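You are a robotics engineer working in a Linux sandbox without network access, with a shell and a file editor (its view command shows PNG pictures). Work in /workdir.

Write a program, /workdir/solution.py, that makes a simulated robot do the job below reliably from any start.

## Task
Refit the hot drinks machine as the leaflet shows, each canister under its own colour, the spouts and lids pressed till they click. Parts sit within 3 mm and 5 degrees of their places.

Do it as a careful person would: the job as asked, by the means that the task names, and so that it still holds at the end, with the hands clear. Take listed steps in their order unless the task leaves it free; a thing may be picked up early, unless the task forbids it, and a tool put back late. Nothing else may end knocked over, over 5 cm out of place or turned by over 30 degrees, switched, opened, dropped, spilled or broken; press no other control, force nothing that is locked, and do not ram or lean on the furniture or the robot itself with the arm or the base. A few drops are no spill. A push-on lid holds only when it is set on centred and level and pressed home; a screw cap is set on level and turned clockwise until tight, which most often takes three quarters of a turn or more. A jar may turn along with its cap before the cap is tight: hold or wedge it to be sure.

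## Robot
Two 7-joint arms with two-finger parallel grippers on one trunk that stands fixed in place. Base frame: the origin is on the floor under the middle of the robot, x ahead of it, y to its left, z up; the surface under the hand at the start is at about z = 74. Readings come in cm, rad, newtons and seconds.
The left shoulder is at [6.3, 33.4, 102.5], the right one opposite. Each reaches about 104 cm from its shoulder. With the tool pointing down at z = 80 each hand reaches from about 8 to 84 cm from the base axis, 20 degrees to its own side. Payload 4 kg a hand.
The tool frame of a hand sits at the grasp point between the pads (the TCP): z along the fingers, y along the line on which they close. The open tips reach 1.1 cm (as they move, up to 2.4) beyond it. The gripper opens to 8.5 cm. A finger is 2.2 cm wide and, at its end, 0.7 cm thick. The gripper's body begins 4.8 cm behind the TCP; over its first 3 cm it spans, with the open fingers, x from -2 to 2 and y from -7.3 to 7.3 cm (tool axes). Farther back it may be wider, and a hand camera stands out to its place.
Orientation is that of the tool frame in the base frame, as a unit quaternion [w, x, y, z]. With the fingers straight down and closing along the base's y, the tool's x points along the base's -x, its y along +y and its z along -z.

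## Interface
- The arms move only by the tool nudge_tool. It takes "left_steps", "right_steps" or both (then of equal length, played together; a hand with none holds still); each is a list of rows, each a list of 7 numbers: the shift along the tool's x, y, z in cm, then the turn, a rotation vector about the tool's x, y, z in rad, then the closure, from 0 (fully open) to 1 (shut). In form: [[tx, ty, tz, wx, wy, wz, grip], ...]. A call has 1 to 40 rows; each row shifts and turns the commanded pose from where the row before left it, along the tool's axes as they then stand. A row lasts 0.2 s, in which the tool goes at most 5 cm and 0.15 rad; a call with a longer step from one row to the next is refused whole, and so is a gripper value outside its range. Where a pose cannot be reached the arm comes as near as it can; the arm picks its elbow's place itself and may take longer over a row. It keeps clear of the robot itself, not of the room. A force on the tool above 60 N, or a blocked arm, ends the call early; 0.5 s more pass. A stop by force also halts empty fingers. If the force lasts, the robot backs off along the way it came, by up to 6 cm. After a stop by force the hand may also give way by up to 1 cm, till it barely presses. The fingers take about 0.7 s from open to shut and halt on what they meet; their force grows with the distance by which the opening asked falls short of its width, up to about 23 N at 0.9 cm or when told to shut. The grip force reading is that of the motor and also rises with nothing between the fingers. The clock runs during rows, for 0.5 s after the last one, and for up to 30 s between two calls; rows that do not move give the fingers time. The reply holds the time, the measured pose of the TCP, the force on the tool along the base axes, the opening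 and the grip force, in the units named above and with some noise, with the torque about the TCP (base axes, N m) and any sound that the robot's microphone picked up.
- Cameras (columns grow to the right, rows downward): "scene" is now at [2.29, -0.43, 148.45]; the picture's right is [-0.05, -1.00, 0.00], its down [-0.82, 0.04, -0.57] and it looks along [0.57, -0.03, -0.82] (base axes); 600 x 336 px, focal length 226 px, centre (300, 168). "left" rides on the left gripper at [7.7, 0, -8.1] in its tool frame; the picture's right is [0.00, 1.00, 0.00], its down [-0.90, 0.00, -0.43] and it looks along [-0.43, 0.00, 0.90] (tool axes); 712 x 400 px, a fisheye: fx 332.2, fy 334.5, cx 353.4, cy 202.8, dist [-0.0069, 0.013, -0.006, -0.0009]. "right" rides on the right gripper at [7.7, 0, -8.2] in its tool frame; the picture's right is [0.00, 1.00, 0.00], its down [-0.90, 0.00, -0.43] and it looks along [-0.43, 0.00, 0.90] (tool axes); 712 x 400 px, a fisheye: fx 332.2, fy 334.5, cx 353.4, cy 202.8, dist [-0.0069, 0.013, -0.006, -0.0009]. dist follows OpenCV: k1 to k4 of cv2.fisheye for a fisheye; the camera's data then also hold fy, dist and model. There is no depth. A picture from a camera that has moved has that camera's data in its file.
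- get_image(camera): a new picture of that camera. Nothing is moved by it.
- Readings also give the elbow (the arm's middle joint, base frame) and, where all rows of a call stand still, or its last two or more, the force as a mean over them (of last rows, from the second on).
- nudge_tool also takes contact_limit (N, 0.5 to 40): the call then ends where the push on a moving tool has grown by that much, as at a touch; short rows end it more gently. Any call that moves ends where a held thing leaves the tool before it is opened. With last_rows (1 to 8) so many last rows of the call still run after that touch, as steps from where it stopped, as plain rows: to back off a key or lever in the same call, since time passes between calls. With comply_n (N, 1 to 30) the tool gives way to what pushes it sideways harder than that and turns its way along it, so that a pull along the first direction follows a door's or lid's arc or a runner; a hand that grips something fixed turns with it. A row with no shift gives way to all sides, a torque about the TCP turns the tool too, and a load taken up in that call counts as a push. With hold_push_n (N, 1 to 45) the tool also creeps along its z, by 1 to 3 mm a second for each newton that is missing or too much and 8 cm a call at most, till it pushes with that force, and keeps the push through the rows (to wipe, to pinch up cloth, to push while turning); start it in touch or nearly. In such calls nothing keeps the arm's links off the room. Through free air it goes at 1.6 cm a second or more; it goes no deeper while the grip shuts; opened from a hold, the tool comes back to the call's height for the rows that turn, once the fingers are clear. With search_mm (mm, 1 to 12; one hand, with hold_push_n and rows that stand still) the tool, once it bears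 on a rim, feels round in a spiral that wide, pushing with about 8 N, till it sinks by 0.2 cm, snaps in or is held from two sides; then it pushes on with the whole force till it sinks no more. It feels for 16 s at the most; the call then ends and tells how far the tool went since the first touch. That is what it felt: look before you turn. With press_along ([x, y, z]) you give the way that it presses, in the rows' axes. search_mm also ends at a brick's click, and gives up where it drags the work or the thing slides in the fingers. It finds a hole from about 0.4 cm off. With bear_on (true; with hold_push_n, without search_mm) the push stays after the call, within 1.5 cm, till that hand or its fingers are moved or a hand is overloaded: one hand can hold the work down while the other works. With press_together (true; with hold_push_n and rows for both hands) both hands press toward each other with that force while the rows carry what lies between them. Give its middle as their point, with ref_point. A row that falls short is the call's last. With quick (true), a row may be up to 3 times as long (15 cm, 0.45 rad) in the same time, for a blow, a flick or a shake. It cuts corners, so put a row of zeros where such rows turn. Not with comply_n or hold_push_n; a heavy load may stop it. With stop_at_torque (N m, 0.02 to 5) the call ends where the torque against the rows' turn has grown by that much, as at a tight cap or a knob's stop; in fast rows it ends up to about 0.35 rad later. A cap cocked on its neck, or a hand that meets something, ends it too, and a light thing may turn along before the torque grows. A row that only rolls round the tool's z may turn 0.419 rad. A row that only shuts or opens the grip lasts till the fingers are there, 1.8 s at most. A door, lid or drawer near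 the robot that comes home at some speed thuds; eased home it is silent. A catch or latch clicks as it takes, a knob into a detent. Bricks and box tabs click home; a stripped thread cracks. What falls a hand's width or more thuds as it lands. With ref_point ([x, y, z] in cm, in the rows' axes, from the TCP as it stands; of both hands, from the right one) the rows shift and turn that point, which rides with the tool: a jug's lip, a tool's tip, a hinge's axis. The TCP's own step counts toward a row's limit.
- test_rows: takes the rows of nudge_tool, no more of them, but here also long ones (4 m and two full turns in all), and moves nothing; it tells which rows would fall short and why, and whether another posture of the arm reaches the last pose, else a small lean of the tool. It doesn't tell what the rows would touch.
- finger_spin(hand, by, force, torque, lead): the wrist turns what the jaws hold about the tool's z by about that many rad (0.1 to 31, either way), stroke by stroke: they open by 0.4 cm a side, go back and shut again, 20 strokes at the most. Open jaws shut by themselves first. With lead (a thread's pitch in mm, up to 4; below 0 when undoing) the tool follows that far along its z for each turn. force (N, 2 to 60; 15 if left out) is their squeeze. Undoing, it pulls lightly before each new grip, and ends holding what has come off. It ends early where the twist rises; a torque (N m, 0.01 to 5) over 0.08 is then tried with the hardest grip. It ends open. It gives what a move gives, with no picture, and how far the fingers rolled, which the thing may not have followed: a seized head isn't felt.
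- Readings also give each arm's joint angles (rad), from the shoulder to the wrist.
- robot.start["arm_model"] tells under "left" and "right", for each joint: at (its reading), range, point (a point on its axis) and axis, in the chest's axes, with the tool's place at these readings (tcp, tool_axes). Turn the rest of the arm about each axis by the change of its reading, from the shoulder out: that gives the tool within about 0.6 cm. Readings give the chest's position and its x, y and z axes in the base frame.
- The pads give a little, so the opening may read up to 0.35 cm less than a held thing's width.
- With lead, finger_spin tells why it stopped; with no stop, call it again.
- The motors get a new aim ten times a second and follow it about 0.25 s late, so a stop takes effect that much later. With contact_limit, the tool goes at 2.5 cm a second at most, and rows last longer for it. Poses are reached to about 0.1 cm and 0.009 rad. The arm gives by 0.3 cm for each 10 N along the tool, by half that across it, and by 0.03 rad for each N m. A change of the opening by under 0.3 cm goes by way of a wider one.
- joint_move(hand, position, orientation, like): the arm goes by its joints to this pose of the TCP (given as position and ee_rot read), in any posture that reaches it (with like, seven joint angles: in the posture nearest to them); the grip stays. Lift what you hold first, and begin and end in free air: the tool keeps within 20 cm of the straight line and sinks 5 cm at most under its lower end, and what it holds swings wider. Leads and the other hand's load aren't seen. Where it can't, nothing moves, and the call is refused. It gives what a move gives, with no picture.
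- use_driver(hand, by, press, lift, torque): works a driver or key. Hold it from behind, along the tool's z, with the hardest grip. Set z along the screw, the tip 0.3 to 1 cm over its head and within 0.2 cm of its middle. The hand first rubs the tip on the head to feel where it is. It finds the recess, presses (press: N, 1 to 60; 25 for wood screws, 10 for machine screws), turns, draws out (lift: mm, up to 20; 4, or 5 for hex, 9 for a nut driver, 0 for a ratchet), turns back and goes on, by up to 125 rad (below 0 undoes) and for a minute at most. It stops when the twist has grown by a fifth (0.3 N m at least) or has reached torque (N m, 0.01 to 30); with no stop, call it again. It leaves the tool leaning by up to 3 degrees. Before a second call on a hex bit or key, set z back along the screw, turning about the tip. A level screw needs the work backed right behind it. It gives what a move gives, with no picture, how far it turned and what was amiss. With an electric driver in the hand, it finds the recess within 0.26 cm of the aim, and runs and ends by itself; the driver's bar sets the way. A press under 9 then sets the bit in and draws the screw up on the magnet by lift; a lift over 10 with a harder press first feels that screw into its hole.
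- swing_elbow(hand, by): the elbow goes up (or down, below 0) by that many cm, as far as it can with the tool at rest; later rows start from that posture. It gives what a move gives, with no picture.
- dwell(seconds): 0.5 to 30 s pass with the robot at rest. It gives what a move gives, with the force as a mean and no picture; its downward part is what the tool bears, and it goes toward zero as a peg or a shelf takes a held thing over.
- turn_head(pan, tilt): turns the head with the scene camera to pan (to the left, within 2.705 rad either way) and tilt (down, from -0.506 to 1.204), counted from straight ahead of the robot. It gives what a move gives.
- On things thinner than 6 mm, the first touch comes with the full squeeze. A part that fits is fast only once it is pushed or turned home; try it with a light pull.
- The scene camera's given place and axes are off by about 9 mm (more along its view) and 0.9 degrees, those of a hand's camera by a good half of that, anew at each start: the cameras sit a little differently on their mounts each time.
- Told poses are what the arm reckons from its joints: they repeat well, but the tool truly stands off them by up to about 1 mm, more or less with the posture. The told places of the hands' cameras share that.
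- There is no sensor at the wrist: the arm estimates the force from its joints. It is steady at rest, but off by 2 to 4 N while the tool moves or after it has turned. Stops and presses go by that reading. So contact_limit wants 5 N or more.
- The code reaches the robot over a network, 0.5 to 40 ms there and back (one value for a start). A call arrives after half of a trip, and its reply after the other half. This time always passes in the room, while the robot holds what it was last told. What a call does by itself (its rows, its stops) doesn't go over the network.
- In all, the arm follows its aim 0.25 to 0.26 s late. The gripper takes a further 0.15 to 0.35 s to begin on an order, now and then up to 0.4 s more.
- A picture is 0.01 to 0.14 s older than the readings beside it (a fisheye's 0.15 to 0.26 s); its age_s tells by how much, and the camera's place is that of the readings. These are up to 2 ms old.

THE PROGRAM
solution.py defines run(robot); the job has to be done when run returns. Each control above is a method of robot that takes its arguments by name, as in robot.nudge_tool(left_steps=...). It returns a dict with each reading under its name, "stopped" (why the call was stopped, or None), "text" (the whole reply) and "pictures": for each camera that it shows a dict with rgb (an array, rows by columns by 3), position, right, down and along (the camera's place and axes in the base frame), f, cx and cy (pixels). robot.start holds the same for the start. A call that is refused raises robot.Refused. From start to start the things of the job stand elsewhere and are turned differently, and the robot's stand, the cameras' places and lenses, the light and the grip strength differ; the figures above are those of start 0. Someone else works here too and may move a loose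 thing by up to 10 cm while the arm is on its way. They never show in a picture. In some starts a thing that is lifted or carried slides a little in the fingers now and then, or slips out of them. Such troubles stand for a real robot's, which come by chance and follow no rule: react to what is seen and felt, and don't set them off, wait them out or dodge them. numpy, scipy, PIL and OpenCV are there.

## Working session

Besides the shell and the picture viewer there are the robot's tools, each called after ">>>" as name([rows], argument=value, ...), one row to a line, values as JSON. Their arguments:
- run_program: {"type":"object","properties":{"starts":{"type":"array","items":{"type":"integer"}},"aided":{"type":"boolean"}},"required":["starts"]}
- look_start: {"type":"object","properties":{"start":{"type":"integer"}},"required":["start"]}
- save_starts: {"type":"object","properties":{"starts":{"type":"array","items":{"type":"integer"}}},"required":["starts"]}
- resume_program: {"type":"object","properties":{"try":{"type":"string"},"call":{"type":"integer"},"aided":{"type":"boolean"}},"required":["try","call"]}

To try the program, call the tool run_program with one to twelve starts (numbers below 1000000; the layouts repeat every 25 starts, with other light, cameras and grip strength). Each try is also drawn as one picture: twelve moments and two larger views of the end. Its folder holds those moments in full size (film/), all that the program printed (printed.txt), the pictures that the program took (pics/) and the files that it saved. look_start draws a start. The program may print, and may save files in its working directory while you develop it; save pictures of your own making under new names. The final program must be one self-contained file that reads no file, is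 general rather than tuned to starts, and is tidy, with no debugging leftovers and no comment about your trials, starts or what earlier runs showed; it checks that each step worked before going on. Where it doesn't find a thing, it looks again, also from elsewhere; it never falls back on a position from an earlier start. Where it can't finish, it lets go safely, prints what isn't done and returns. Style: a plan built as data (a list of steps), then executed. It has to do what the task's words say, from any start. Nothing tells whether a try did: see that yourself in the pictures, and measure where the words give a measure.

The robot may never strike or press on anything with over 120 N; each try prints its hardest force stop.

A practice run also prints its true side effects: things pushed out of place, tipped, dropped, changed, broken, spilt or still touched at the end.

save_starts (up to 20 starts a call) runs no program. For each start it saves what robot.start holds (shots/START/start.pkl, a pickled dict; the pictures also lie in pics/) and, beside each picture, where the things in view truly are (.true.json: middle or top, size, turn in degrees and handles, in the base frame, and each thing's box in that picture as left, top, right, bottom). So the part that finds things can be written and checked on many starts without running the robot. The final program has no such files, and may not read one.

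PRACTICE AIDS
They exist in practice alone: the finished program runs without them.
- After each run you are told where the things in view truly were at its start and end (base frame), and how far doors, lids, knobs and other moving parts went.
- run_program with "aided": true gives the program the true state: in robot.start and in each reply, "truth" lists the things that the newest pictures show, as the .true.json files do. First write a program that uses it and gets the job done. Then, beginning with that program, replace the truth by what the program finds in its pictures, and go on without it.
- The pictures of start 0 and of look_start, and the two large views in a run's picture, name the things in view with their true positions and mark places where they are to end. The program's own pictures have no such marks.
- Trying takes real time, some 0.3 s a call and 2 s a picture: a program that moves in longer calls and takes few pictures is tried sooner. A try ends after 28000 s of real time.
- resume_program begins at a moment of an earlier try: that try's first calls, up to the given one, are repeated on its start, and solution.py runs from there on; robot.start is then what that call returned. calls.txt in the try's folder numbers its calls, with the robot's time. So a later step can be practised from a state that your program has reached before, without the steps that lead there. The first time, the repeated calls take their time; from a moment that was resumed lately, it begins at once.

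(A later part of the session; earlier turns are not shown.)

>>> run_program(starts=[104,105,106,107,108,109,116,117,118,120,123,124])

```text
start 104: the program ran to its end; ended at 886 s after 387 calls; force stops 0; side effects: none; picture: runs/021_start104/film.png
truly, at the start (base frame, cm): mixing funnel middle [64.8, 0.6, 76.2], turned -91.0 degrees; steam trap middle [60.2, -17.9, 74.9], turned -161.0 degrees; tea canister middle [86.2, 36.2, 79.2], turned 180.0 degrees; powder chute middle [60.7, 43.5, 76.2], turned 15.0 degrees; mixing funnel middle [64.0, -10.0, 76.2], turned -90.0 degrees; steam trap middle [57.3, -1.8, 74.9], turned 7.0 degrees; coffee canister middle [70.2, 37.0, 79.2], turned 158.0 degrees; powder chute middle [77.7, 48.7, 76.2], turned 106.0 degrees; drip tray middle [47.5, -10.6, 75.3], turned -89.0 degrees; drip grille middle [50.0, 15.6, 75.0], turned -96.0 degrees; whipper spout middle [75.0, -11.5, 76.8], turned 25.0 degrees; canister lid middle [58.0, 32.2, 75.2], turned -98.0 degrees; whipper spout middle [56.2, -9.3, 76.3], turned -32.0 degrees; canister lid middle [49.1, 42.8, 75.2], turned -53.0 degrees
truly, at the end (base frame, cm): mixing funnel middle [61.8, 10.6, 89.6], turned -166.0 degrees; steam trap middle [61.8, 10.6, 92.1], turned -147.0 degrees; tea canister middle [70.6, 19.4, 98.8], turned -90.0 degrees; powder chute middle [63.0, 19.5, 94.5], turned -90.0 degrees; mixing funnel middle [61.8, 19.4, 89.6], turned -60.0 degrees; steam trap middle [61.8, 19.4, 92.1], turned -9.0 degrees; coffee canister middle [70.7, 10.6, 98.8], turned -90.0 degrees; powder chute middle [63.0, 10.6, 94.5], turned -90.0 degrees; drip tray middle [59.7, 14.9, 76.5], turned -90.0 degrees; drip grille middle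 [59.8, 14.8, 78.1], turned -90.0 degrees; whipper spout middle [61.8, 10.6, 85.9], turned 55.0 degrees; canister lid middle [72.1, 10.6, 104.8], turned -90.0 degrees; whipper spout middle [61.8, 19.4, 85.9], turned 148.0 degrees; canister lid middle [71.9, 19.4, 104.8], turned 90.0 degrees; snack box left front ear middle [48.1, -61.5, 74.1], turned to -0.0 degrees (shut 90.0, open 0.0); snack box front wall middle [48.0, -75.0, 74.1], turned to 0.0 degrees (shut 90.0, open 0.0)
truly, parts that move: snack box left front ear turns from 90 (shut) to 0 (open) degrees: -0 at the start, -0 to -0 on the way, -0 at the end; snack box front wall turns from 90 (shut) to 0 (open) degrees: 0 at the start, 0 to 0 on the way, 0 at the end
lid: no free way for the left hand
real 1587 s, sim 886 s, calls 387 {'test_rows': 50, 'nudge_tool': 559, 'joint_move': 62, 'get_image': 166}

start 105: the program ran to its end; ended at 877 s after 397 calls; force stops 0; side effects: none; picture: runs/021_start105/film.png
truly, at the start (base frame, cm): mixing funnel middle [56.4, -22.9, 76.2], turned 86.0 degrees; steam trap middle [47.0, -16.9, 74.9], turned -94.0 degrees; tea canister middle [84.8, 9.3, 79.2], turned 96.0 degrees; powder chute middle [34.8, 21.5, 76.2], turned 10.0 degrees; mixing funnel middle [50.0, -33.8, 76.2], turned -128.0 degrees; steam trap middle [61.6, -35.7, 74.9], turned -4.0 degrees; coffee canister middle [79.1, 31.5, 79.2], turned -96.0 degrees; powder chute middle [33.9, 32.8, 76.2], turned -91.0 degrees; drip tray middle [37.7, -20.5, 75.3], turned -93.0 degrees; drip grille middle [38.4, 0.6, 75.0], turned 108.0 degrees; whipper spout middle [56.4, -15.9, 76.3], turned -58.0 degrees; canister lid middle [59.2, 21.8, 75.2], turned -16.0 degrees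; whipper spout middle [65.0, -27.0, 76.9], turned -90.0 degrees; canister lid middle [44.0, 23.4, 75.2], turned 13.0 degrees; spout holder middle [65.0, -22.5, 75.7], turned -90.0 degrees
truly, at the end (base frame, cm): mixing funnel middle [51.8, 4.5, 89.6], turned 101.0 degrees; steam trap middle [51.8, -4.3, 92.1], turned -139.0 degrees; tea canister middle [60.6, 4.4, 98.8], turned -90.0 degrees; powder chute middle [52.9, 4.5, 94.5], turned -90.0 degrees; mixing funnel middle [51.8, -4.3, 89.6], turned -99.0 degrees; steam trap middle [51.8, 4.5, 92.1], turned 26.0 degrees; coffee canister middle [60.6, -4.3, 98.8], turned -90.0 degrees; powder chute middle [52.9, -4.4, 94.5], turned -90.0 degrees; drip tray middle [49.7, 0.1, 76.5], turned 90.0 degrees; drip grille middle [49.8, 0.1, 78.1], turned 90.0 degrees; canister lid middle [61.9, 4.4, 104.8], turned 90.0 degrees; canister lid middle [61.9, -4.3, 104.8], turned -90.0 degrees; peanut bar middle [41.5, -58.5, 74.8], turned 5.0 degrees; snack box left front ear middle [38.1, -76.5, 74.1], turned to -0.0 degrees (shut 90.0, open 0.0); snack box left inner wall middle [48.0, -68.3, 74.1], turned to 0.0 degrees (shut 90.0, open 0.0); idli middle [51.2, 66.3, 75.5], turned -90.0 degrees
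truly, parts that move: snack box left front ear turns from 90 (shut) to 0 (open) degrees: -0 at the start, -0 to -0 on the way, -0 at the end; snack box left inner wall turns from 90 (shut) to 0 (open) degrees: 0 at the start, 0 to 0 on the way, 0 at the end; snack box left wall top turns from 90 (shut) to 0 (open) degrees: 0 at the start, 0 to 0 on the way, 0 at the end
coffee canister: no free way for the left hand
real 1565 s, sim 877 s, calls 397 {'joint_move': 74, 'test_rows': 50, 'nudge_tool': 569, 'get_image': 161}

start 106: the program ran to its end; ended at 739 s after 346 calls; force stops 0; side effects: none; picture: runs/021_start106/film.png
truly, at the start (base frame, cm): mixing funnel middle [52.1, -5.0, 76.2], turned -87.0 degrees; steam trap middle [43.6, -7.4, 74.9], turned -77.0 degrees; tea canister middle [60.4, 28.5, 79.2], turned -108.0 degrees; powder chute middle [47.2, 45.2, 76.2], turned 144.0 degrees; mixing funnel middle [42.3, -31.3, 76.2], turned 155.0 degrees; steam trap middle [44.7, -21.0, 74.9], turned 146.0 degrees; coffee canister middle [59.1, 42.1, 79.2], turned 61.0 degrees; powder chute middle [32.8, 42.9, 76.2], turned 133.0 degrees; drip tray middle [33.1, -6.2, 75.3], turned -91.0 degrees; drip grille middle [34.8, 12.2, 75.0], turned -103.0 degrees; whipper spout middle [59.0, -2.6, 76.3], turned 16.0 degrees; canister lid middle [31.3, 30.5, 75.2], turned -163.0 degrees; whipper spout middle [61.0, -26.6, 76.3], turned -145.0 degrees; canister lid middle [44.7, 28.8, 75.2], turned -81.0 degrees
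truly, at the end (base frame, cm): mixing funnel middle [46.7, 5.6, 89.6], turned -163.0 degrees; steam trap middle [46.7, 14.5, 92.1], turned -107.0 degrees; tea canister middle [55.7, 14.4, 98.8], turned -90.0 degrees; powder chute middle [48.0, 5.7, 94.5], turned -90.0 degrees; mixing funnel middle [46.8, 14.4, 89.6], turned 126.0 degrees; steam trap middle [46.8, 5.6, 92.1], turned 161.0 degrees; coffee canister middle [55.7, 5.6, 98.8], turned -90.0 degrees; powder chute middle [47.9, 14.5, 94.5], turned -91.0 degrees; drip tray middle [44.7, 9.9, 76.5], turned -90.0 degrees; drip grille middle [44.8, 10.0, 78.1], turned -90.0 degrees; canister lid middle [57.0, 5.6, 104.8], turned 90.0 degrees; canister lid middle [57.0, 14.4, 104.8], turned 90.0 degrees; snack box left front ear middle [33.1, -66.5, 74.1], turned to -0.0 degrees (shut 90.0, open 0.0); snack box front wall middle [33.0, -80.0, 74.1], turned to 0.0 degrees (shut 90.0, open 0.0); idli middle [46.2, 68.5, 75.5], turned -90.0 degrees; snack box left outer wall middle [43.0, -65.7, 74.1], turned to 0.0 degrees (shut 90.0, open 0.0)
truly, parts that move: snack box left front ear turns from 90 (shut) to 0 (open) degrees: -0 at the start, -0 to -0 on the way, -0 at the end; snack box front wall turns from 90 (shut) to 0 (open) degrees: 0 at the start, 0 to 0 on the way, 0 at the end; snack box left inner wall turns from 90 (shut) to 0 (open) degrees: 0 at the start, 0 to 0 on the way, 0 at the end; snack box left outer wall turns from 90 (shut) to 0 (open) degrees: 0 at the start, 0 to 0 on the way, 0 at the end; snack box left wall top turns from 90 (shut) to 0 (open) degrees: 0 at the start, 0 to 0 on the way, 0 at the end
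real 1104 s, sim 739 s, calls 346 {'test_rows': 42, 'nudge_tool': 503, 'get_image': 153, 'joint_move': 59}

start 107: the program ran to its end; ended at 755 s after 347 calls; force stops 0; side effects: none; picture: runs/021_start107/film.png
truly, at the start (base frame, cm): mixing funnel middle [29.2, 21.0, 76.2], turned 1.0 degrees; steam trap middle [38.4, 11.7, 74.9], turned 139.0 degrees; tea canister middle [44.8, 55.4, 79.2], turned -68.0 degrees; powder chute middle [46.1, 66.4, 76.2], turned 95.0 degrees; mixing funnel middle [53.9, 0.4, 76.2], turned -48.0 degrees; steam trap middle [43.1, -0.4, 74.9], turned -163.0 degrees; coffee canister middle [70.6, 55.8, 79.2], turned 135.0 degrees; powder chute middle [25.8, 61.3, 76.2], turned -102.0 degrees; drip tray middle [27.6, 6.5, 75.3], turned 86.0 degrees; drip grille middle [29.9, 35.8, 75.0], turned 81.0 degrees; whipper spout middle [50.1, 17.7, 76.3], turned 19.0 degrees; canister lid middle [29.5, 52.4, 75.2], turned -118.0 degrees; whipper spout middle [45.8, 23.3, 76.3], turned 90.0 degrees; canister lid middle [28.9, 72.3, 75.3], turned -134.0 degrees
truly, at the end (base frame, cm): mixing funnel middle [41.8, 30.6, 89.6], turned -164.0 degrees; steam trap middle [41.8, 39.4, 92.1], turned 124.0 degrees; tea canister middle [50.7, 39.4, 98.8], turned -90.0 degrees; powder chute middle [43.0, 39.4, 94.5], turned -90.0 degrees; mixing funnel middle [41.8, 39.4, 89.6], turned -63.0 degrees; steam trap middle [41.7, 30.6, 92.1], turned -133.0 degrees; coffee canister middle [50.7, 30.6, 98.8], turned -90.0 degrees; powder chute middle [42.9, 30.6, 94.5], turned -90.0 degrees; drip tray middle [39.7, 34.9, 76.5], turned -90.0 degrees; drip grille middle [39.8, 34.9, 78.1], turned 90.0 degrees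; canister lid middle [52.1, 30.6, 104.8], turned 90.0 degrees; whipper spout middle [41.8, 30.6, 85.9], turned 44.0 degrees; canister lid middle [52.0, 39.4, 104.8], turned 90.0 degrees; snack box right front ear middle [28.1, -68.5, 74.1], turned to -0.0 degrees (shut 90.0, open 0.0); snack box right outer wall middle [38.0, -69.2, 74.1], turned to 0.0 degrees (shut 90.0, open 0.0); snack box front wall middle [28.0, -55.0, 74.1], turned to 0.0 degrees (shut 90.0, open 0.0)
truly, parts that move: snack box right front ear turns from 90 (shut) to 0 (open) degrees: -0 at the start, -0 to -0 on the way, -0 at the end; snack box right outer wall turns from 90 (shut) to 0 (open) degrees: 0 at the start, 0 to 0 on the way, 0 at the end; snack box front wall turns from 90 (shut) to 0 (open) degrees: 0 at the start, 0 to 0 on the way, 0 at the end; snack box back wall turns from 90 (shut) to 0 (open) degrees: -0 at the start, -0 to -0 on the way, -0 at the end; snack box left inner wall turns from 90 (shut) to 0 (open) degrees: 0 at the start, 0 to 0 on the way, 0 at the end; snack box left front ear turns from 90 (shut) to 0 (open) degrees: -0 at the start, -0 to -0 on the way, -0 at the end; snack box right inner wall turns from 90 (shut) to 0 (open) degrees: 0 at the start, 0 to 0 on the way, 0 at the end; snack box right back ear turns from 90 (shut) to 0 (open) degrees: 0 at the start, 0 to 0 on the way, 0 at the end
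real 1266 s, sim 755 s, calls 347 {'test_rows': 36, 'nudge_tool': 538, 'get_image': 150, 'joint_move': 34}

start 108: the program ran to its end; ended at 894 s after 387 calls; force stops 0; side effects: none; picture: runs/021_start108/film.png
truly, at the start (base frame, cm): mixing funnel middle [57.4, -32.3, 76.2], turned 91.0 degrees; steam trap middle [53.9, -18.6, 74.9], turned -86.0 degrees; tea canister middle [73.5, 13.6, 79.2], turned -99.0 degrees; powder chute middle [42.6, 24.7, 76.2], turned 95.0 degrees; mixing funnel middle [62.6, -23.7, 76.2], turned 14.0 degrees; steam trap middle [57.9, -46.4, 74.9], turned 65.0 degrees; coffee canister middle [70.2, 26.1, 79.2], turned 90.0 degrees; powder chute middle [57.5, 28.0, 76.2], turned 90.0 degrees; drip tray middle [42.9, -32.5, 75.3], turned -98.0 degrees; drip grille middle [43.6, -7.4, 75.0], turned 81.0 degrees; whipper spout middle [74.5, -27.1, 75.6], turned -71.0 degrees; canister lid middle [47.8, 8.2, 75.2], turned -53.0 degrees; whipper spout middle [74.6, -32.9, 76.3], turned 89.0 degrees; canister lid middle [55.5, 20.0, 75.2], turned 97.0 degrees
truly, at the end (base frame, cm): mixing funnel middle [56.8, -9.4, 89.6], turned 61.0 degrees; steam trap middle [56.7, -9.4, 92.1], turned -177.0 degrees; tea canister middle [65.6, -0.6, 98.8], turned -90.0 degrees; powder chute middle [57.9, -0.6, 94.5], turned -90.0 degrees; mixing funnel middle [56.8, -0.6, 89.6], turned 28.0 degrees; steam trap middle [56.7, -0.6, 92.1], turned 51.0 degrees; coffee canister middle [65.6, -9.4, 98.8], turned -90.0 degrees; powder chute middle [57.8, -9.4, 94.5], turned -90.0 degrees; drip tray middle [54.7, -4.9, 76.5], turned 90.0 degrees; drip grille middle [54.8, -4.8, 78.1], turned 90.0 degrees; canister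 lid middle [66.9, -0.6, 104.8], turned -89.0 degrees; canister lid middle [66.9, -9.4, 104.8], turned 90.0 degrees; peanut bar middle [46.5, -63.5, 74.8], turned 5.0 degrees; snack box left front ear middle [43.1, -81.5, 74.1], turned to -0.0 degrees (shut 90.0, open 0.0); snack box left inner wall middle [53.0, -73.3, 74.1], turned to 0.0 degrees (shut 90.0, open 0.0); idli middle [56.2, 61.3, 75.5], turned -90.0 degrees
truly, parts that move: snack box left front ear turns from 90 (shut) to 0 (open) degrees: -0 at the start, -0 to -0 on the way, -0 at the end; snack box left inner wall turns from 90 (shut) to 0 (open) degrees: 0 at the start, 0 to 0 on the way, 0 at the end
real 1563 s, sim 894 s, calls 387 {'joint_move': 59, 'test_rows': 53, 'nudge_tool': 541, 'get_image': 150}

start 109: the program ran to its end; ended at 932 s after 399 calls; force stops 0; side effects: none; picture: runs/021_start109/film.png
truly, at the start (base frame, cm): mixing funnel middle [54.7, -46.0, 76.2], turned 59.0 degrees; steam trap middle [55.0, -26.7, 74.9], turned 140.0 degrees; tea canister middle [65.7, 3.7, 79.2], turned -87.0 degrees; powder chute middle [68.7, 21.1, 76.2], turned -76.0 degrees; mixing funnel middle [65.7, -46.5, 76.2], turned -90.0 degrees; steam trap middle [56.6, -37.1, 74.9], turned -90.0 degrees; coffee canister middle [80.6, 13.5, 79.2], turned 92.0 degrees; powder chute middle [39.3, 14.4, 76.2], turned -29.0 degrees; drip tray middle [42.7, -33.8, 75.3], turned -83.0 degrees; drip grille middle [44.5, -8.9, 75.0], turned -97.0 degrees; whipper spout middle [74.1, -22.2, 76.3], turned -89.0 degrees; canister lid middle [52.4, 8.7, 75.2], turned 156.0 degrees; whipper spout middle [68.6, -30.4, 76.7], turned -124.0 degrees; canister lid middle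 [49.8, 20.8, 75.2], turned -102.0 degrees
truly, at the end (base frame, cm): mixing funnel middle [56.8, -5.6, 89.6], turned 44.0 degrees; steam trap middle [56.8, -14.3, 92.1], turned 80.0 degrees; tea canister middle [65.6, -5.6, 98.8], turned -90.0 degrees; powder chute middle [57.9, -5.6, 94.5], turned -90.0 degrees; mixing funnel middle [56.8, -14.3, 89.6], turned -104.0 degrees; steam trap middle [56.7, -5.6, 92.1], turned -60.0 degrees; coffee canister middle [65.6, -14.4, 98.8], turned -90.0 degrees; powder chute middle [57.9, -14.3, 94.5], turned -90.0 degrees; drip tray middle [54.7, -9.9, 76.5], turned -90.0 degrees; drip grille middle [54.8, -9.8, 78.1], turned -90.0 degrees; canister lid middle [66.9, -14.4, 104.8], turned 90.0 degrees; canister lid middle [66.9, -5.6, 104.8], turned -90.0 degrees; peanut bar middle [46.5, -68.5, 74.8], turned 5.0 degrees; snack box left front ear middle [43.1, -86.5, 74.1], turned to -0.0 degrees (shut 90.0, open 0.0)
truly, parts that move: snack box left front ear turns from 90 (shut) to 0 (open) degrees: -0 at the start, -0 to -0 on the way, -0 at the end
real 1758 s, sim 932 s, calls 399 {'joint_move': 72, 'test_rows': 46, 'nudge_tool': 555, 'get_image': 156}

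start 116: the program ran to its end; ended at 704 s after 349 calls; force stops 0; side effects: none; picture: runs/021_start116/film.png
truly, at the start (base frame, cm): mixing funnel middle [52.7, -23.8, 76.2], turned -72.0 degrees; steam trap middle [39.1, -23.3, 74.9], turned 1.0 degrees; tea canister middle [81.9, 10.0, 79.2], turned -68.0 degrees; powder chute middle [33.5, 15.6, 76.2], turned 170.0 degrees; mixing funnel middle [50.4, -44.1, 76.2], turned 114.0 degrees; steam trap middle [49.4, -32.9, 74.9], turned -96.0 degrees; coffee canister middle [60.1, 25.9, 79.2], turned 175.0 degrees; powder chute middle [38.5, 31.7, 76.2], turned -91.0 degrees; drip tray middle [39.0, -40.4, 75.3], turned -89.0 degrees; drip grille middle [39.1, -6.6, 75.0], turned 85.0 degrees; whipper spout middle [67.8, -40.3, 76.3], turned 79.0 degrees; canister lid middle [58.3, 13.1, 75.2], turned 89.0 degrees; whipper spout middle [58.3, -38.5, 76.3], turned -163.0 degrees; canister lid middle [42.4, 14.1, 75.2], turned 4.0 degrees
truly, at the end (base frame, cm): mixing funnel middle [51.8, -9.4, 89.6], turned -57.0 degrees; steam trap middle [51.8, -0.6, 92.1], turned 16.0 degrees; tea canister middle [60.6, -0.6, 98.8], turned -90.0 degrees; powder chute middle [53.0, -0.6, 94.5], turned -91.0 degrees; steam trap middle [51.9, -9.3, 92.1], turned -66.0 degrees; coffee canister middle [60.6, -9.4, 98.8], turned -90.0 degrees; powder chute middle [53.1, -9.4, 94.5], turned -90.0 degrees; drip tray middle [49.7, -4.9, 76.5], turned 90.0 degrees; drip grille middle [49.8, -4.9, 78.1], turned 90.0 degrees; canister lid middle [61.9, -0.6, 104.8], turned 90.0 degrees; canister lid middle [61.9, -9.4, 104.8], turned 90.0 degrees; peanut bar middle [41.5, -63.5, 74.8], turned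 5.0 degrees; snack box left front ear middle [38.1, -81.5, 74.1], turned to -0.0 degrees (shut 90.0, open 0.0); snack box left inner wall middle [48.0, -73.3, 74.1], turned to 0.0 degrees (shut 90.0, open 0.0); idli middle [51.2, 61.3, 75.5], turned -90.0 degrees; snack box left wall top middle [48.0, -77.0, 74.1], turned to 0.0 degrees (shut 90.0, open 0.0)
truly, parts that move: snack box left front ear turns from 90 (shut) to 0 (open) degrees: -0 at the start, -0 to -0 on the way, -0 at the end; snack box left inner wall turns from 90 (shut) to 0 (open) degrees: 0 at the start, 0 to 0 on the way, 0 at the end; snack box left wall top turns from 90 (shut) to 0 (open) degrees: 0 at the start, 0 to 0 on the way, 0 at the end
real 1085 s, sim 704 s, calls 349 {'test_rows': 31, 'nudge_tool': 484, 'joint_move': 38, 'get_image': 145}

start 117: the program ran to its end; ended at 744 s after 359 calls; force stops 0; side effects: none; picture: runs/021_start117/film.png
truly, at the start (base frame, cm): mixing funnel middle [53.1, -2.8, 76.2], turned -155.0 degrees; steam trap middle [43.7, -11.6, 74.9], turned -88.0 degrees; tea canister middle [58.9, 23.7, 79.2], turned -91.0 degrees; powder chute middle [38.7, 32.4, 76.2], turned -34.0 degrees; mixing funnel middle [32.4, -13.8, 76.2], turned 178.0 degrees; steam trap middle [63.1, -26.5, 74.9], turned 149.0 degrees; coffee canister middle [75.2, 32.5, 79.2], turned 69.0 degrees; powder chute middle [48.1, 32.5, 76.2], turned -40.0 degrees; drip tray middle [39.8, -27.3, 75.3], turned -163.0 degrees; drip grille middle [31.8, 11.8, 75.0], turned -89.0 degrees; whipper spout middle [31.7, -0.5, 76.3], turned 50.0 degrees; canister lid middle [33.5, 24.1, 75.2], turned -89.0 degrees; whipper spout middle [63.1, -11.1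, 75.6], turned -175.0 degrees; canister lid middle [60.6, 43.2, 75.2], turned 105.0 degrees
truly, at the end (base frame, cm): steam trap middle [46.8, 14.3, 92.1], turned -88.0 degrees; tea canister middle [55.6, 14.4, 98.8], turned -90.0 degrees; powder chute middle [47.8, 5.6, 94.5], turned -90.0 degrees; mixing funnel middle [46.8, 14.4, 89.6], turned 178.0 degrees; steam trap middle [46.7, 5.6, 92.1], turned 119.0 degrees; coffee canister middle [55.6, 5.6, 98.8], turned -89.0 degrees; powder chute middle [47.9, 14.4, 94.5], turned -90.0 degrees; drip tray middle [44.7, 9.9, 76.5], turned -90.0 degrees; drip grille middle [44.8, 9.9, 78.1], turned -90.0 degrees; canister lid middle [56.9, 5.6, 104.8], turned 90.0 degrees; canister lid middle [57.0, 14.4, 104.8], turned -90.0 degrees; snack box left front ear middle [33.1, -66.5, 74.1], turned to -0.0 degrees (shut 90.0, open 0.0); snack box front wall middle [33.0, -80.0, 74.1], turned to 0.0 degrees (shut 90.0, open 0.0); snack box left outer wall middle [43.0, -65.7, 74.1], turned to 0.0 degrees (shut 90.0, open 0.0); snack box left wall top middle [43.0, -62.0, 74.1], turned to 0.0 degrees (shut 90.0, open 0.0); idli middle [46.2, 68.5, 75.5], turned -90.0 degrees
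truly, parts that move: snack box left front ear turns from 90 (shut) to 0 (open) degrees: -0 at the start, -0 to -0 on the way, -0 at the end; snack box front wall turns from 90 (shut) to 0 (open) degrees: 0 at the start, 0 to 0 on the way, 0 at the end; snack box left inner wall turns from 90 (shut) to 0 (open) degrees: 0 at the start, 0 to 0 on the way, 0 at the end; snack box left outer wall turns from 90 (shut) to 0 (open) degrees: 0 at the start, 0 to 0 on the way, 0 at the end; snack box left wall top turns from 90 (shut) to 0 (open) degrees: 0 at the start, 0 to 0 on the way, 0 at the end
real 1137 s, sim 744 s, calls 359 {'test_rows': 51, 'nudge_tool': 502, 'get_image': 159, 'joint_move': 45}

start 118: the program ran to its end; ended at 1222 s after 497 calls; force stops 0; side effects: none; picture: runs/021_start118/film.png
truly, at the start (base frame, cm): mixing funnel middle [62.4, 5.6, 76.2], turned -99.0 degrees; steam trap middle [53.1, 6.8, 74.9], turned 124.0 degrees; tea canister middle [83.9, 37.6, 79.2], turned 41.0 degrees; powder chute middle [43.4, 42.9, 76.2], turned -85.0 degrees; mixing funnel middle [70.8, -19.3, 76.2], turned 151.0 degrees; steam trap middle [55.7, -13.4, 74.9], turned -47.0 degrees; coffee canister middle [68.5, 37.3, 79.2], turned 66.0 degrees; powder chute middle [57.3, 46.6, 76.2], turned 98.0 degrees; drip tray middle [42.1, -5.4, 75.3], turned -84.0 degrees; drip grille middle [43.7, 25.2, 75.0], turned -81.0 degrees; whipper spout middle [79.3, 8.2, 76.3], turned 141.0 degrees; canister lid middle [53.8, 37.9, 75.2], turned -88.0 degrees; whipper spout middle [63.4, -2.5, 76.3], turned -100.0 degrees; canister lid middle [56.6, 55.8, 75.2], turned -78.0 degrees
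truly, at the end (base frame, cm): mixing funnel middle [56.8, 24.4, 89.6], turned -174.0 degrees; steam trap middle [56.7, 15.5, 92.1], turned 59.0 degrees; tea canister middle [65.6, 24.5, 98.8], turned -90.0 degrees; powder chute middle [58.0, 24.3, 94.5], turned -90.0 degrees; mixing funnel middle [56.8, 15.6, 89.6], turned -177.0 degrees; steam trap middle [56.8, 24.3, 92.1], turned -32.0 degrees; coffee canister middle [65.6, 15.6, 98.8], turned -90.0 degrees; powder chute middle [57.9, 15.6, 94.5], turned -90.0 degrees; drip tray middle [54.7, 19.9, 76.5], turned 90.0 degrees; drip grille middle [54.8, 19.8, 78.1], turned -90.0 degrees; whipper spout middle [56.8, 15.6, 85.9], turned -69.0 degrees; canister lid middle [66.9, 15.6, 104.8], turned 90.0 degrees; whipper spout middle [56.8, 24.4, 85.9], turned 80.0 degrees; canister lid middle [67.0, 24.5, 104.8], turned -89.0 degrees; snack box front wall middle [43.0, -70.0, 74.1], turned to 0.0 degrees (shut 90.0, open 0.0); snack box left front ear middle [43.1, -56.5, 74.1], turned to -0.0 degrees (shut 90.0, open 0.0)
truly, parts that move: snack box front wall turns from 90 (shut) to 0 (open) degrees: 0 at the start, 0 to 0 on the way, 0 at the end; snack box left front ear turns from 90 (shut) to 0 (open) degrees: -0 at the start, -0 to -0 on the way, -0 at the end; snack box left outer wall turns from 90 (shut) to 0 (open) degrees: 0 at the start, 0 to 0 on the way, 0 at the end
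funnel: the funnel has been moved
tea canister: stopped in row 8 (left hand): the held thing left the tool; the commanded pose is now the measured one
chute: stopped in row 14 (left hand): the held thing left the tool; the commanded pose is now the measured one
real 2047 s, sim 1222 s, calls 497 {'test_rows': 44, 'nudge_tool': 726, 'joint_move': 114, 'get_image': 199}

start 120: the program ran to its end; ended at 864 s after 381 calls; force stops 0; side effects: none; picture: runs/021_start120/film.png
truly, at the start (base frame, cm): mixing funnel middle [57.1, -42.9, 76.2], turned -141.0 degrees; steam trap middle [46.7, -45.4, 74.9], turned -82.0 degrees; tea canister middle [62.7, -6.8, 79.2], turned -88.0 degrees; powder chute middle [50.1, -13.2, 76.2], turned -84.0 degrees; mixing funnel middle [56.5, -52.0, 76.2], turned -90.0 degrees; steam trap middle [47.1, -53.3, 74.9], turned -180.0 degrees; coffee canister middle [80.7, -8.0, 79.2], turned 169.0 degrees; powder chute middle [39.8, -0.1, 76.2], turned 114.0 degrees; drip tray middle [37.8, -52.6, 75.3], turned -88.0 degrees; drip grille middle [38.3, -28.3, 75.0], turned -89.0 degrees; whipper spout middle [51.9, -61.2, 76.3], turned -99.0 degrees; canister lid middle [63.9, 5.5, 75.2], turned -61.0 degrees; whipper spout middle [58.0, -61.1, 76.3], turned -176.0 degrees; canister lid middle [48.0, -1.9, 75.2], turned 3.0 degrees
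truly, at the end (base frame, cm): mixing funnel middle [51.8, -29.3, 89.6], turned -6.0 degrees; steam trap middle [51.8, -29.3, 92.1], turned -68.0 degrees; tea canister middle [60.6, -20.6, 98.8], turned -90.0 degrees; powder chute middle [52.9, -29.3, 94.5], turned -90.0 degrees; mixing funnel middle [51.8, -20.6, 89.6], turned 77.0 degrees; steam trap middle [51.8, -20.6, 92.1], turned 165.0 degrees; coffee canister middle [60.6, -29.3, 98.8], turned -90.0 degrees; powder chute middle [53.0, -20.6, 94.5], turned -91.0 degrees; drip tray middle [49.7, -24.9, 76.5], turned -90.0 degrees; drip grille middle [49.8, -24.8, 78.1], turned -90.0 degrees; whipper spout middle [51.8, -20.6, 85.9], turned 82.0 degrees; canister lid middle [61.9, -29.3, 104.8], turned -90.0 degrees; whipper spout middle [51.8, -29.4, 85.9], turned 4.0 degrees; canister lid middle [61.9, -20.6, 104.8], turned -90.0 degrees; peanut bar middle [41.5, -83.5, 74.8], turned 5.0 degrees
grille: the grille has been moved
real 1704 s, sim 864 s, calls 381 {'joint_move': 51, 'test_rows': 27, 'nudge_tool': 565, 'get_image': 158}

start 123: the program ran to its end; ended at 818 s after 369 calls; force stops 0; side effects: none; picture: runs/021_start123/film.png
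truly, at the start (base frame, cm): mixing funnel middle [46.3, -0.3, 76.2], turned -93.0 degrees; steam trap middle [37.7, -5.3, 74.9], turned -102.0 degrees; tea canister middle [51.8, 29.7, 79.2], turned -105.0 degrees; powder chute middle [26.4, 25.5, 76.2], turned 50.0 degrees; mixing funnel middle [46.6, -12.4, 76.2], turned -95.0 degrees; steam trap middle [40.1, -21.0, 74.9], turned 39.0 degrees; coffee canister middle [57.3, 47.1, 79.2], turned -163.0 degrees; powder chute middle [26.4, 44.9, 76.2], turned 3.0 degrees; drip tray middle [27.1, -7.8, 75.3], turned -85.0 degrees; drip grille middle [29.4, 11.8, 75.0], turned -77.0 degrees; whipper spout middle [54.2, 2.9, 76.3], turned 94.0 degrees; canister lid middle [37.0, 30.4, 75.2], turned 107.0 degrees; whipper spout middle [52.1, -21.5, 76.3], turned -26.0 degrees; canister lid middle [39.6, 46.7, 75.2], turned 175.0 degrees; spout holder middle [55.0, -7.5, 75.7], turned -90.0 degrees
truly, at the end (base frame, cm): mixing funnel middle [41.8, 10.6, 89.6], turned -167.0 degrees; steam trap middle [41.8, 19.4, 92.1], turned -87.0 degrees; tea canister middle [50.7, 19.3, 98.8], turned -90.0 degrees; powder chute middle [43.0, 19.4, 94.5], turned -90.0 degrees; steam trap middle [41.7, 10.6, 92.1], turned 40.0 degrees; coffee canister middle [50.7, 10.6, 98.8], turned -90.0 degrees; powder chute middle [42.9, 10.6, 94.5], turned -90.0 degrees; drip tray middle [39.7, 14.9, 76.5], turned 90.0 degrees; drip grille middle [39.8, 14.9, 78.1], turned -90.0 degrees; canister lid middle [52.0, 10.6, 104.8], turned 91.0 degrees; canister lid middle [52.0, 19.3, 104.8], turned 90.0 degrees; snack box left front ear middle [28.1, -61.5, 74.1], turned to -0.0 degrees (shut 90.0, open 0.0); snack box front wall middle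 [28.0, -75.0, 74.1], turned to 0.0 degrees (shut 90.0, open 0.0); idli middle [41.2, 65.7, 75.5], turned -90.0 degrees; snack box left outer wall middle [38.0, -60.8, 74.1], turned to 0.0 degrees (shut 90.0, open 0.0); idli middle [41.2, 73.5, 75.5], turned -90.0 degrees
truly, parts that move: snack box left front ear turns from 90 (shut) to 0 (open) degrees: -0 at the start, -0 to -0 on the way, -0 at the end; snack box front wall turns from 90 (shut) to 0 (open) degrees: 0 at the start, 0 to 0 on the way, 0 at the end; snack box left outer wall turns from 90 (shut) to 0 (open) degrees: 0 at the start, 0 to 0 on the way, 0 at the end
chute: the chute has been moved
real 1338 s, sim 818 s, calls 369 {'test_rows': 44, 'nudge_tool': 547, 'joint_move': 48, 'get_image': 159}

start 124: the program ran to its end; ended at 794 s after 352 calls; force stops 0; side effects: none; picture: runs/021_start124/film.png
truly, at the start (base frame, cm): mixing funnel middle [60.9, 6.2, 76.2], turned -91.0 degrees; steam trap middle [52.9, 2.6, 74.9], turned -85.0 degrees; tea canister middle [66.9, 37.0, 79.2], turned -92.0 degrees; powder chute middle [40.2, 38.4, 76.2], turned -136.0 degrees; mixing funnel middle [55.4, -6.3, 76.2], turned -98.0 degrees; steam trap middle [63.1, -15.7, 74.9], turned -18.0 degrees; coffee canister middle [83.0, 46.8, 79.2], turned 70.0 degrees; powder chute middle [62.9, 46.9, 76.2], turned -84.0 degrees; drip tray middle [42.8, -8.7, 75.3], turned -81.0 degrees; drip grille middle [42.9, 15.8, 75.0], turned -100.0 degrees; whipper spout middle [80.0, 34.1, 76.3], turned -177.0 degrees; canister lid middle [52.7, 36.1, 75.2], turned -108.0 degrees; whipper spout middle [52.3, -14.6, 76.3], turned 99.0 degrees; canister lid middle [51.5, 47.0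, 75.2], turned -109.0 degrees
truly, at the end (base frame, cm): mixing funnel middle [56.8, 15.6, 89.6], turned -146.0 degrees; steam trap middle [56.8, 24.4, 92.1], turned -99.0 degrees; tea canister middle [65.5, 24.4, 98.8], turned -90.0 degrees; powder chute middle [57.8, 15.6, 94.5], turned -90.0 degrees; mixing funnel middle [56.8, 24.4, 89.6], turned 82.0 degrees; steam trap middle [56.7, 15.6, 92.1], turned -138.0 degrees; coffee canister middle [65.6, 15.6, 98.8], turned -90.0 degrees; powder chute middle [58.0, 24.4, 94.5], turned -90.0 degrees; drip tray middle [54.7, 19.9, 76.5], turned 90.0 degrees; drip grille middle [54.8, 19.9, 78.1], turned -90.0 degrees; canister lid middle [67.0, 15.6, 104.8], turned -91.0 degrees; canister lid middle [66.9, 24.4, 104.8], turned 90.0 degrees; snack box front wall middle [43.0, -70.0, 74.1], turned to 0.0 degrees (shut 90.0, open 0.0); snack box left front ear middle [43.1, -56.5, 74.1], turned to -0.0 degrees (shut 90.0, open 0.0); snack box right front ear middle [43.1, -83.5, 74.1], turned to -0.0 degrees (shut 90.0, open 0.0); snack box middle [53.0, -70.0, 74.1], turned -90.0 degrees
truly, parts that move: snack box front wall turns from 90 (shut) to 0 (open) degrees: 0 at the start, 0 to 0 on the way, 0 at the end; snack box left front ear turns from 90 (shut) to 0 (open) degrees: -0 at the start, -0 to -0 on the way, -0 at the end; snack box right front ear turns from 90 (shut) to 0 (open) degrees: -0 at the start, -0 to -0 on the way, -0 at the end
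real 1376 s, sim 794 s, calls 352 {'test_rows': 33, 'nudge_tool': 542, 'get_image': 158, 'joint_move': 67}
```

```bash
cd /workdir; for d in runs/021_*; do echo "== $d moves $(grep -c ' move ' $d/notes.txt) felt $(grep -c ' felt ' $d/notes.txt) again $(grep -c ' again ' $d/notes.txt) slid $(grep -c 'slid or' $d/notes.txt)"; grep "TROUBLE\|moved?\| again \|slid or\|cannot" $d/notes.txt | cut -c1-120; awk '/move grille/{p=1} p&&/tuck|centred|pushed|move grille|inspect/{print} /inspect grille/{p=0}' $d/notes.txt | cut -c1-100 | tail -5; done
```

```text
== runs/021_start104 moves 16 felt 1 again 0 slid 1
 292 #132 moved? spout 0.53 41 [ 75.1 -11.5  74.5] False
 825 #354 TROUBLE no free way for the left hand
 862 #374 slid or stuck
 168 #72 move grille right True 2.1 -5/24 0/15 1.0 3.0 3.0
 198 #91 tuck -0.31 [-0.5  4.9  0.2]
 202 #93 centred [-0.02 -0.02 -0.03] [ 0.4 -0.2 -1. ]
 215 #100 pushed [0.38 0.06 0.17] [ 0.5 -1.3 -0.8]
 221 #104 inspect grille 85 level 0.66 [ 0.03 -0.16  0.01  0.    0.    0.  ] free 0.68 [ 0.02 -0.18 
== runs/021_start105 moves 16 felt 0 again 0 slid 0
 619 #280 TROUBLE no free way for the left hand
 192 #82 move grille left True 1.7 17/24 0/15 1.0 3.0 3.0
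 236 #105 tuck 0.4 [ 0.  -5.  -0.9]
 240 #107 centred [ 0.06 -0.    0.01] [0.8 1.  0.1]
 266 #117 pushed [ 0.23 -0.06  0.13] [ 0.3 -1.1 -1.3]
 272 #121 inspect grille 85 level 0.67 [ 0.09  0.12  0.01  0.    0.   -0.  ] free 0.66 [ 0.11  0.12 
== runs/021_start106 moves 14 felt 0 again 0 slid 0
 161 #71 move grille right True 2.0 -13/24 0/15 1.0 3.0 3.0
 191 #90 tuck -0.33 [0.2 3.8 1.2]
 194 #92 centred [-0.03 -0.01 -0.  ] [-0.8 -0.8  0.6]
 207 #99 pushed [ 0.16 -0.01  0.17] [ 0.1 -0.2 -1.5]
 213 #103 inspect grille 84 level 0.64 [ 0.05 -0.02  0.01  0.    0.   -0.  ] free 0.69 [ 0.05 -0.05 
== runs/021_start107 moves 15 felt 0 again 0 slid 0
 327 #146 moved? spout 0.54 39 [45.8 23.3 73.9] False
 209 #87 move grille right True 3.6 0/24 0/15 1.0 3.0 3.0
 254 #109 tuck -0.32 [0.2 6.  1.9]
 257 #111 centred [-0.03 -0.01  0.02] [ 0.2 -0.9  1.2]
 270 #118 pushed [0.65 0.07 0.23] [-2.5  0.6  2.1]
 276 #122 inspect grille 92 level 0.66 [ 0.12 -0.06  0.01  0.    0.    0.  ] free 0.73 [ 0.05 -0.17 
== runs/021_start108 moves 16 felt 0 again 0 slid 0
 156 #67 move grille left True 1.9 -9/24 0/15 1.0 3.0 3.0
 186 #86 tuck 0.25 [-2.4 -4.6  1.8]
 190 #88 centred [-0.04  0.07  0.01] [-0.7  1.2 -1.1]
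 203 #95 pushed [ 0.38 -0.03  0.17] [-3.2 -1.9 -0.2]
 209 #99 inspect grille 83 level 0.66 [-0.    0.13  0.01  0.    0.    0.01] free 0.71 [-0.06  0.28  
== runs/021_start109 moves 17 felt 0 again 0 slid 0
 154 #66 move grille left True 2.0 -7/24 0/15 1.0 3.0 3.0
 185 #85 tuck 0.33 [ 0.2 -4.1  0.5]
 188 #87 centred [0.03 0.11 0.06] [ 0.2  0.5 -0.1]
 202 #94 pushed [ 0.41 -0.06  0.17] [-4.5  2.4  3. ]
 207 #98 inspect grille 70 level 0.64 [-0.07  0.09 -0.    0.    0.   -0.02] free 0.64 [-0.05  0.19  
== runs/021_start116 moves 14 felt 1 again 0 slid 1
 110 #50 slid or stuck
 165 #74 move grille left True 1.8 -5/24 0/15 1.0 3.0 3.0
 195 #93 tuck 0.35 [-0.6 -4.1  2.7]
 198 #95 centred [-0.01  0.06  0.04] [ 0.8 -0.3 -1.1]
 211 #102 pushed [ 0.16 -0.02  0.08] [ 1.6  0.1 -0.1]
 217 #106 inspect grille 69 level 0.60 [ 0.03  0.08 -0.    0.    0.   -0.01] free 0.67 [-0.01  0.07 
== runs/021_start117 moves 15 felt 0 again 0 slid 0
 164 #71 move grille right True 2.0 1/24 0/15 1.0 3.0 3.0
 195 #90 tuck -0.33 [0.9 0.7 2.1]
 198 #92 centred [ 0.   -0.16  0.01] [ 0.9 -1.1 -0.8]
 212 #99 pushed [0.57 0.05 0.07] [-1.8 -0.5  0.2]
 218 #103 inspect grille 82 level 0.61 [ 0.08 -0.08  0.01  0.    0.   -0.  ] free 0.63 [ 0.07 -0.03 
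== runs/021_start118 moves 22 felt 1 again 0 slid 0
 465 #199 moved? funnel 0.06 109 [ 70.8 -19.3  74. ] True
 465 #199 TROUBLE the funnel has been moved
 674 #283 TROUBLE stopped in row 8 (left hand): the held thing left the tool; the commanded pose is now the measured one
 861 #343 moved? coffee canister 0.54 195 [67.3 37.9 74. ] False
 954 #383 TROUBLE stopped in row 14 (left hand): the held thing left the tool; the commanded pose is now the measured on
 179 #73 move grille right True 2.4 9/24 0/15 1.0 3.0 3.0
 210 #92 tuck -0.41 [-0.4  6.2  1. ]
 213 #94 centred [-0.03 -0.12  0.04] [ 0.  -0.1 -1.3]
 227 #101 pushed [ 0.38 -0.01  0.15] [-2.2 -0.2  1.7]
 233 #105 inspect grille 72 level 0.63 [ 0.04 -0.18 -0.    0.    0.   -0.  ] free 0.63 [ 0.17 -0.15 
== runs/021_start120 moves 17 felt 0 again 0 slid 1
 173 #73 moved? grille 0.09 124 [ 38.3 -28.3  74.1] True
 173 #73 TROUBLE the grille has been moved
 350 #160 slid or stuck
 173 #73 move grille left True 2.3 1/24 0/15 1.0 3.0 3.0
 204 #91 tuck 0.33 [-2.  -2.7  0.9]
 207 #93 centred [ 0.05 -0.01  0.02] [ 1.  -0.1 -1. ]
 220 #100 pushed [ 0.6  -0.05  0.2 ] [-2.2 -1.3  1.2]
 226 #104 inspect grille 85 level 0.65 [0.1  0.13 0.01 0.   0.   0.  ] free 0.66 [0.08 0.12 0.05 0. 
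== runs/021_start123 moves 16 felt 0 again 0 slid 0
 280 #121 moved? spout 0.53 47 [54.2  2.9 74. ] False
 589 #268 TROUBLE the chute has been moved
 154 #67 move grille right True 2.1 12/24 0/15 1.0 3.0 3.0
 180 #85 tuck -0.35 [-0.5  5.9 -0.6]
 183 #87 centred [-0.04 -0.07  0.02] [ 0.  -1.4 -0.8]
 197 #94 pushed [0.37 0.14 0.14] [-5.4 -1.8  2.8]
 202 #98 inspect grille 85 level 0.72 [ 0.05 -0.08  0.01  0.    0.   -0.  ] free 0.73 [ 0.07 -0.08  
== runs/021_start124 moves 15 felt 1 again 0 slid 0
 180 #73 move grille right True 2.2 -9/24 0/15 1.0 3.0 3.0
 211 #92 tuck -0.38 [-2.3  4.1  2.3]
 214 #94 centred [-0.01 -0.04  0.01] [ 0.3  0.1 -0.6]
 228 #101 pushed [0.49 0.05 0.14] [-4.1  0.   3.8]
 234 #105 inspect grille 85 level 0.70 [ 0.1  -0.09  0.01  0.    0.   -0.  ] free 0.70 [ 0.1  -0.08 
```

```bash
cd /workdir; ls; wc -l src/*; cat build.py
```

```text
__pycache__
build.py
dev
pics
runs
shots
solution.py
src
start0
   197 src/a_geom.py
   202 src/b_shapes.py
   284 src/c_vision.py
   195 src/d_arm.py
   154 src/e_world.py
   109 src/f_planner.py
   275 src/g_grasps.py
   469 src/h_job.py
    58 src/i_plan.py
  1943 total
import glob,sys,re
final=len(sys.argv)>1 and sys.argv[1]=='final'
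text='\n\n'.join(open(f).read().rstrip('\n')+'\n' for f in sorted(glob.glob('/workdir/src/[a-z]_*.py')))
if final: text=''.join(l for l in text.splitlines(True) if not l.rstrip().endswith('# dev'))
else: text+=open('/workdir/dev/rec.py').read()
open('/workdir/solution.py','w').write(text); compile(text,'solution.py','exec'); print(len(text.splitlines()),'lines')
```

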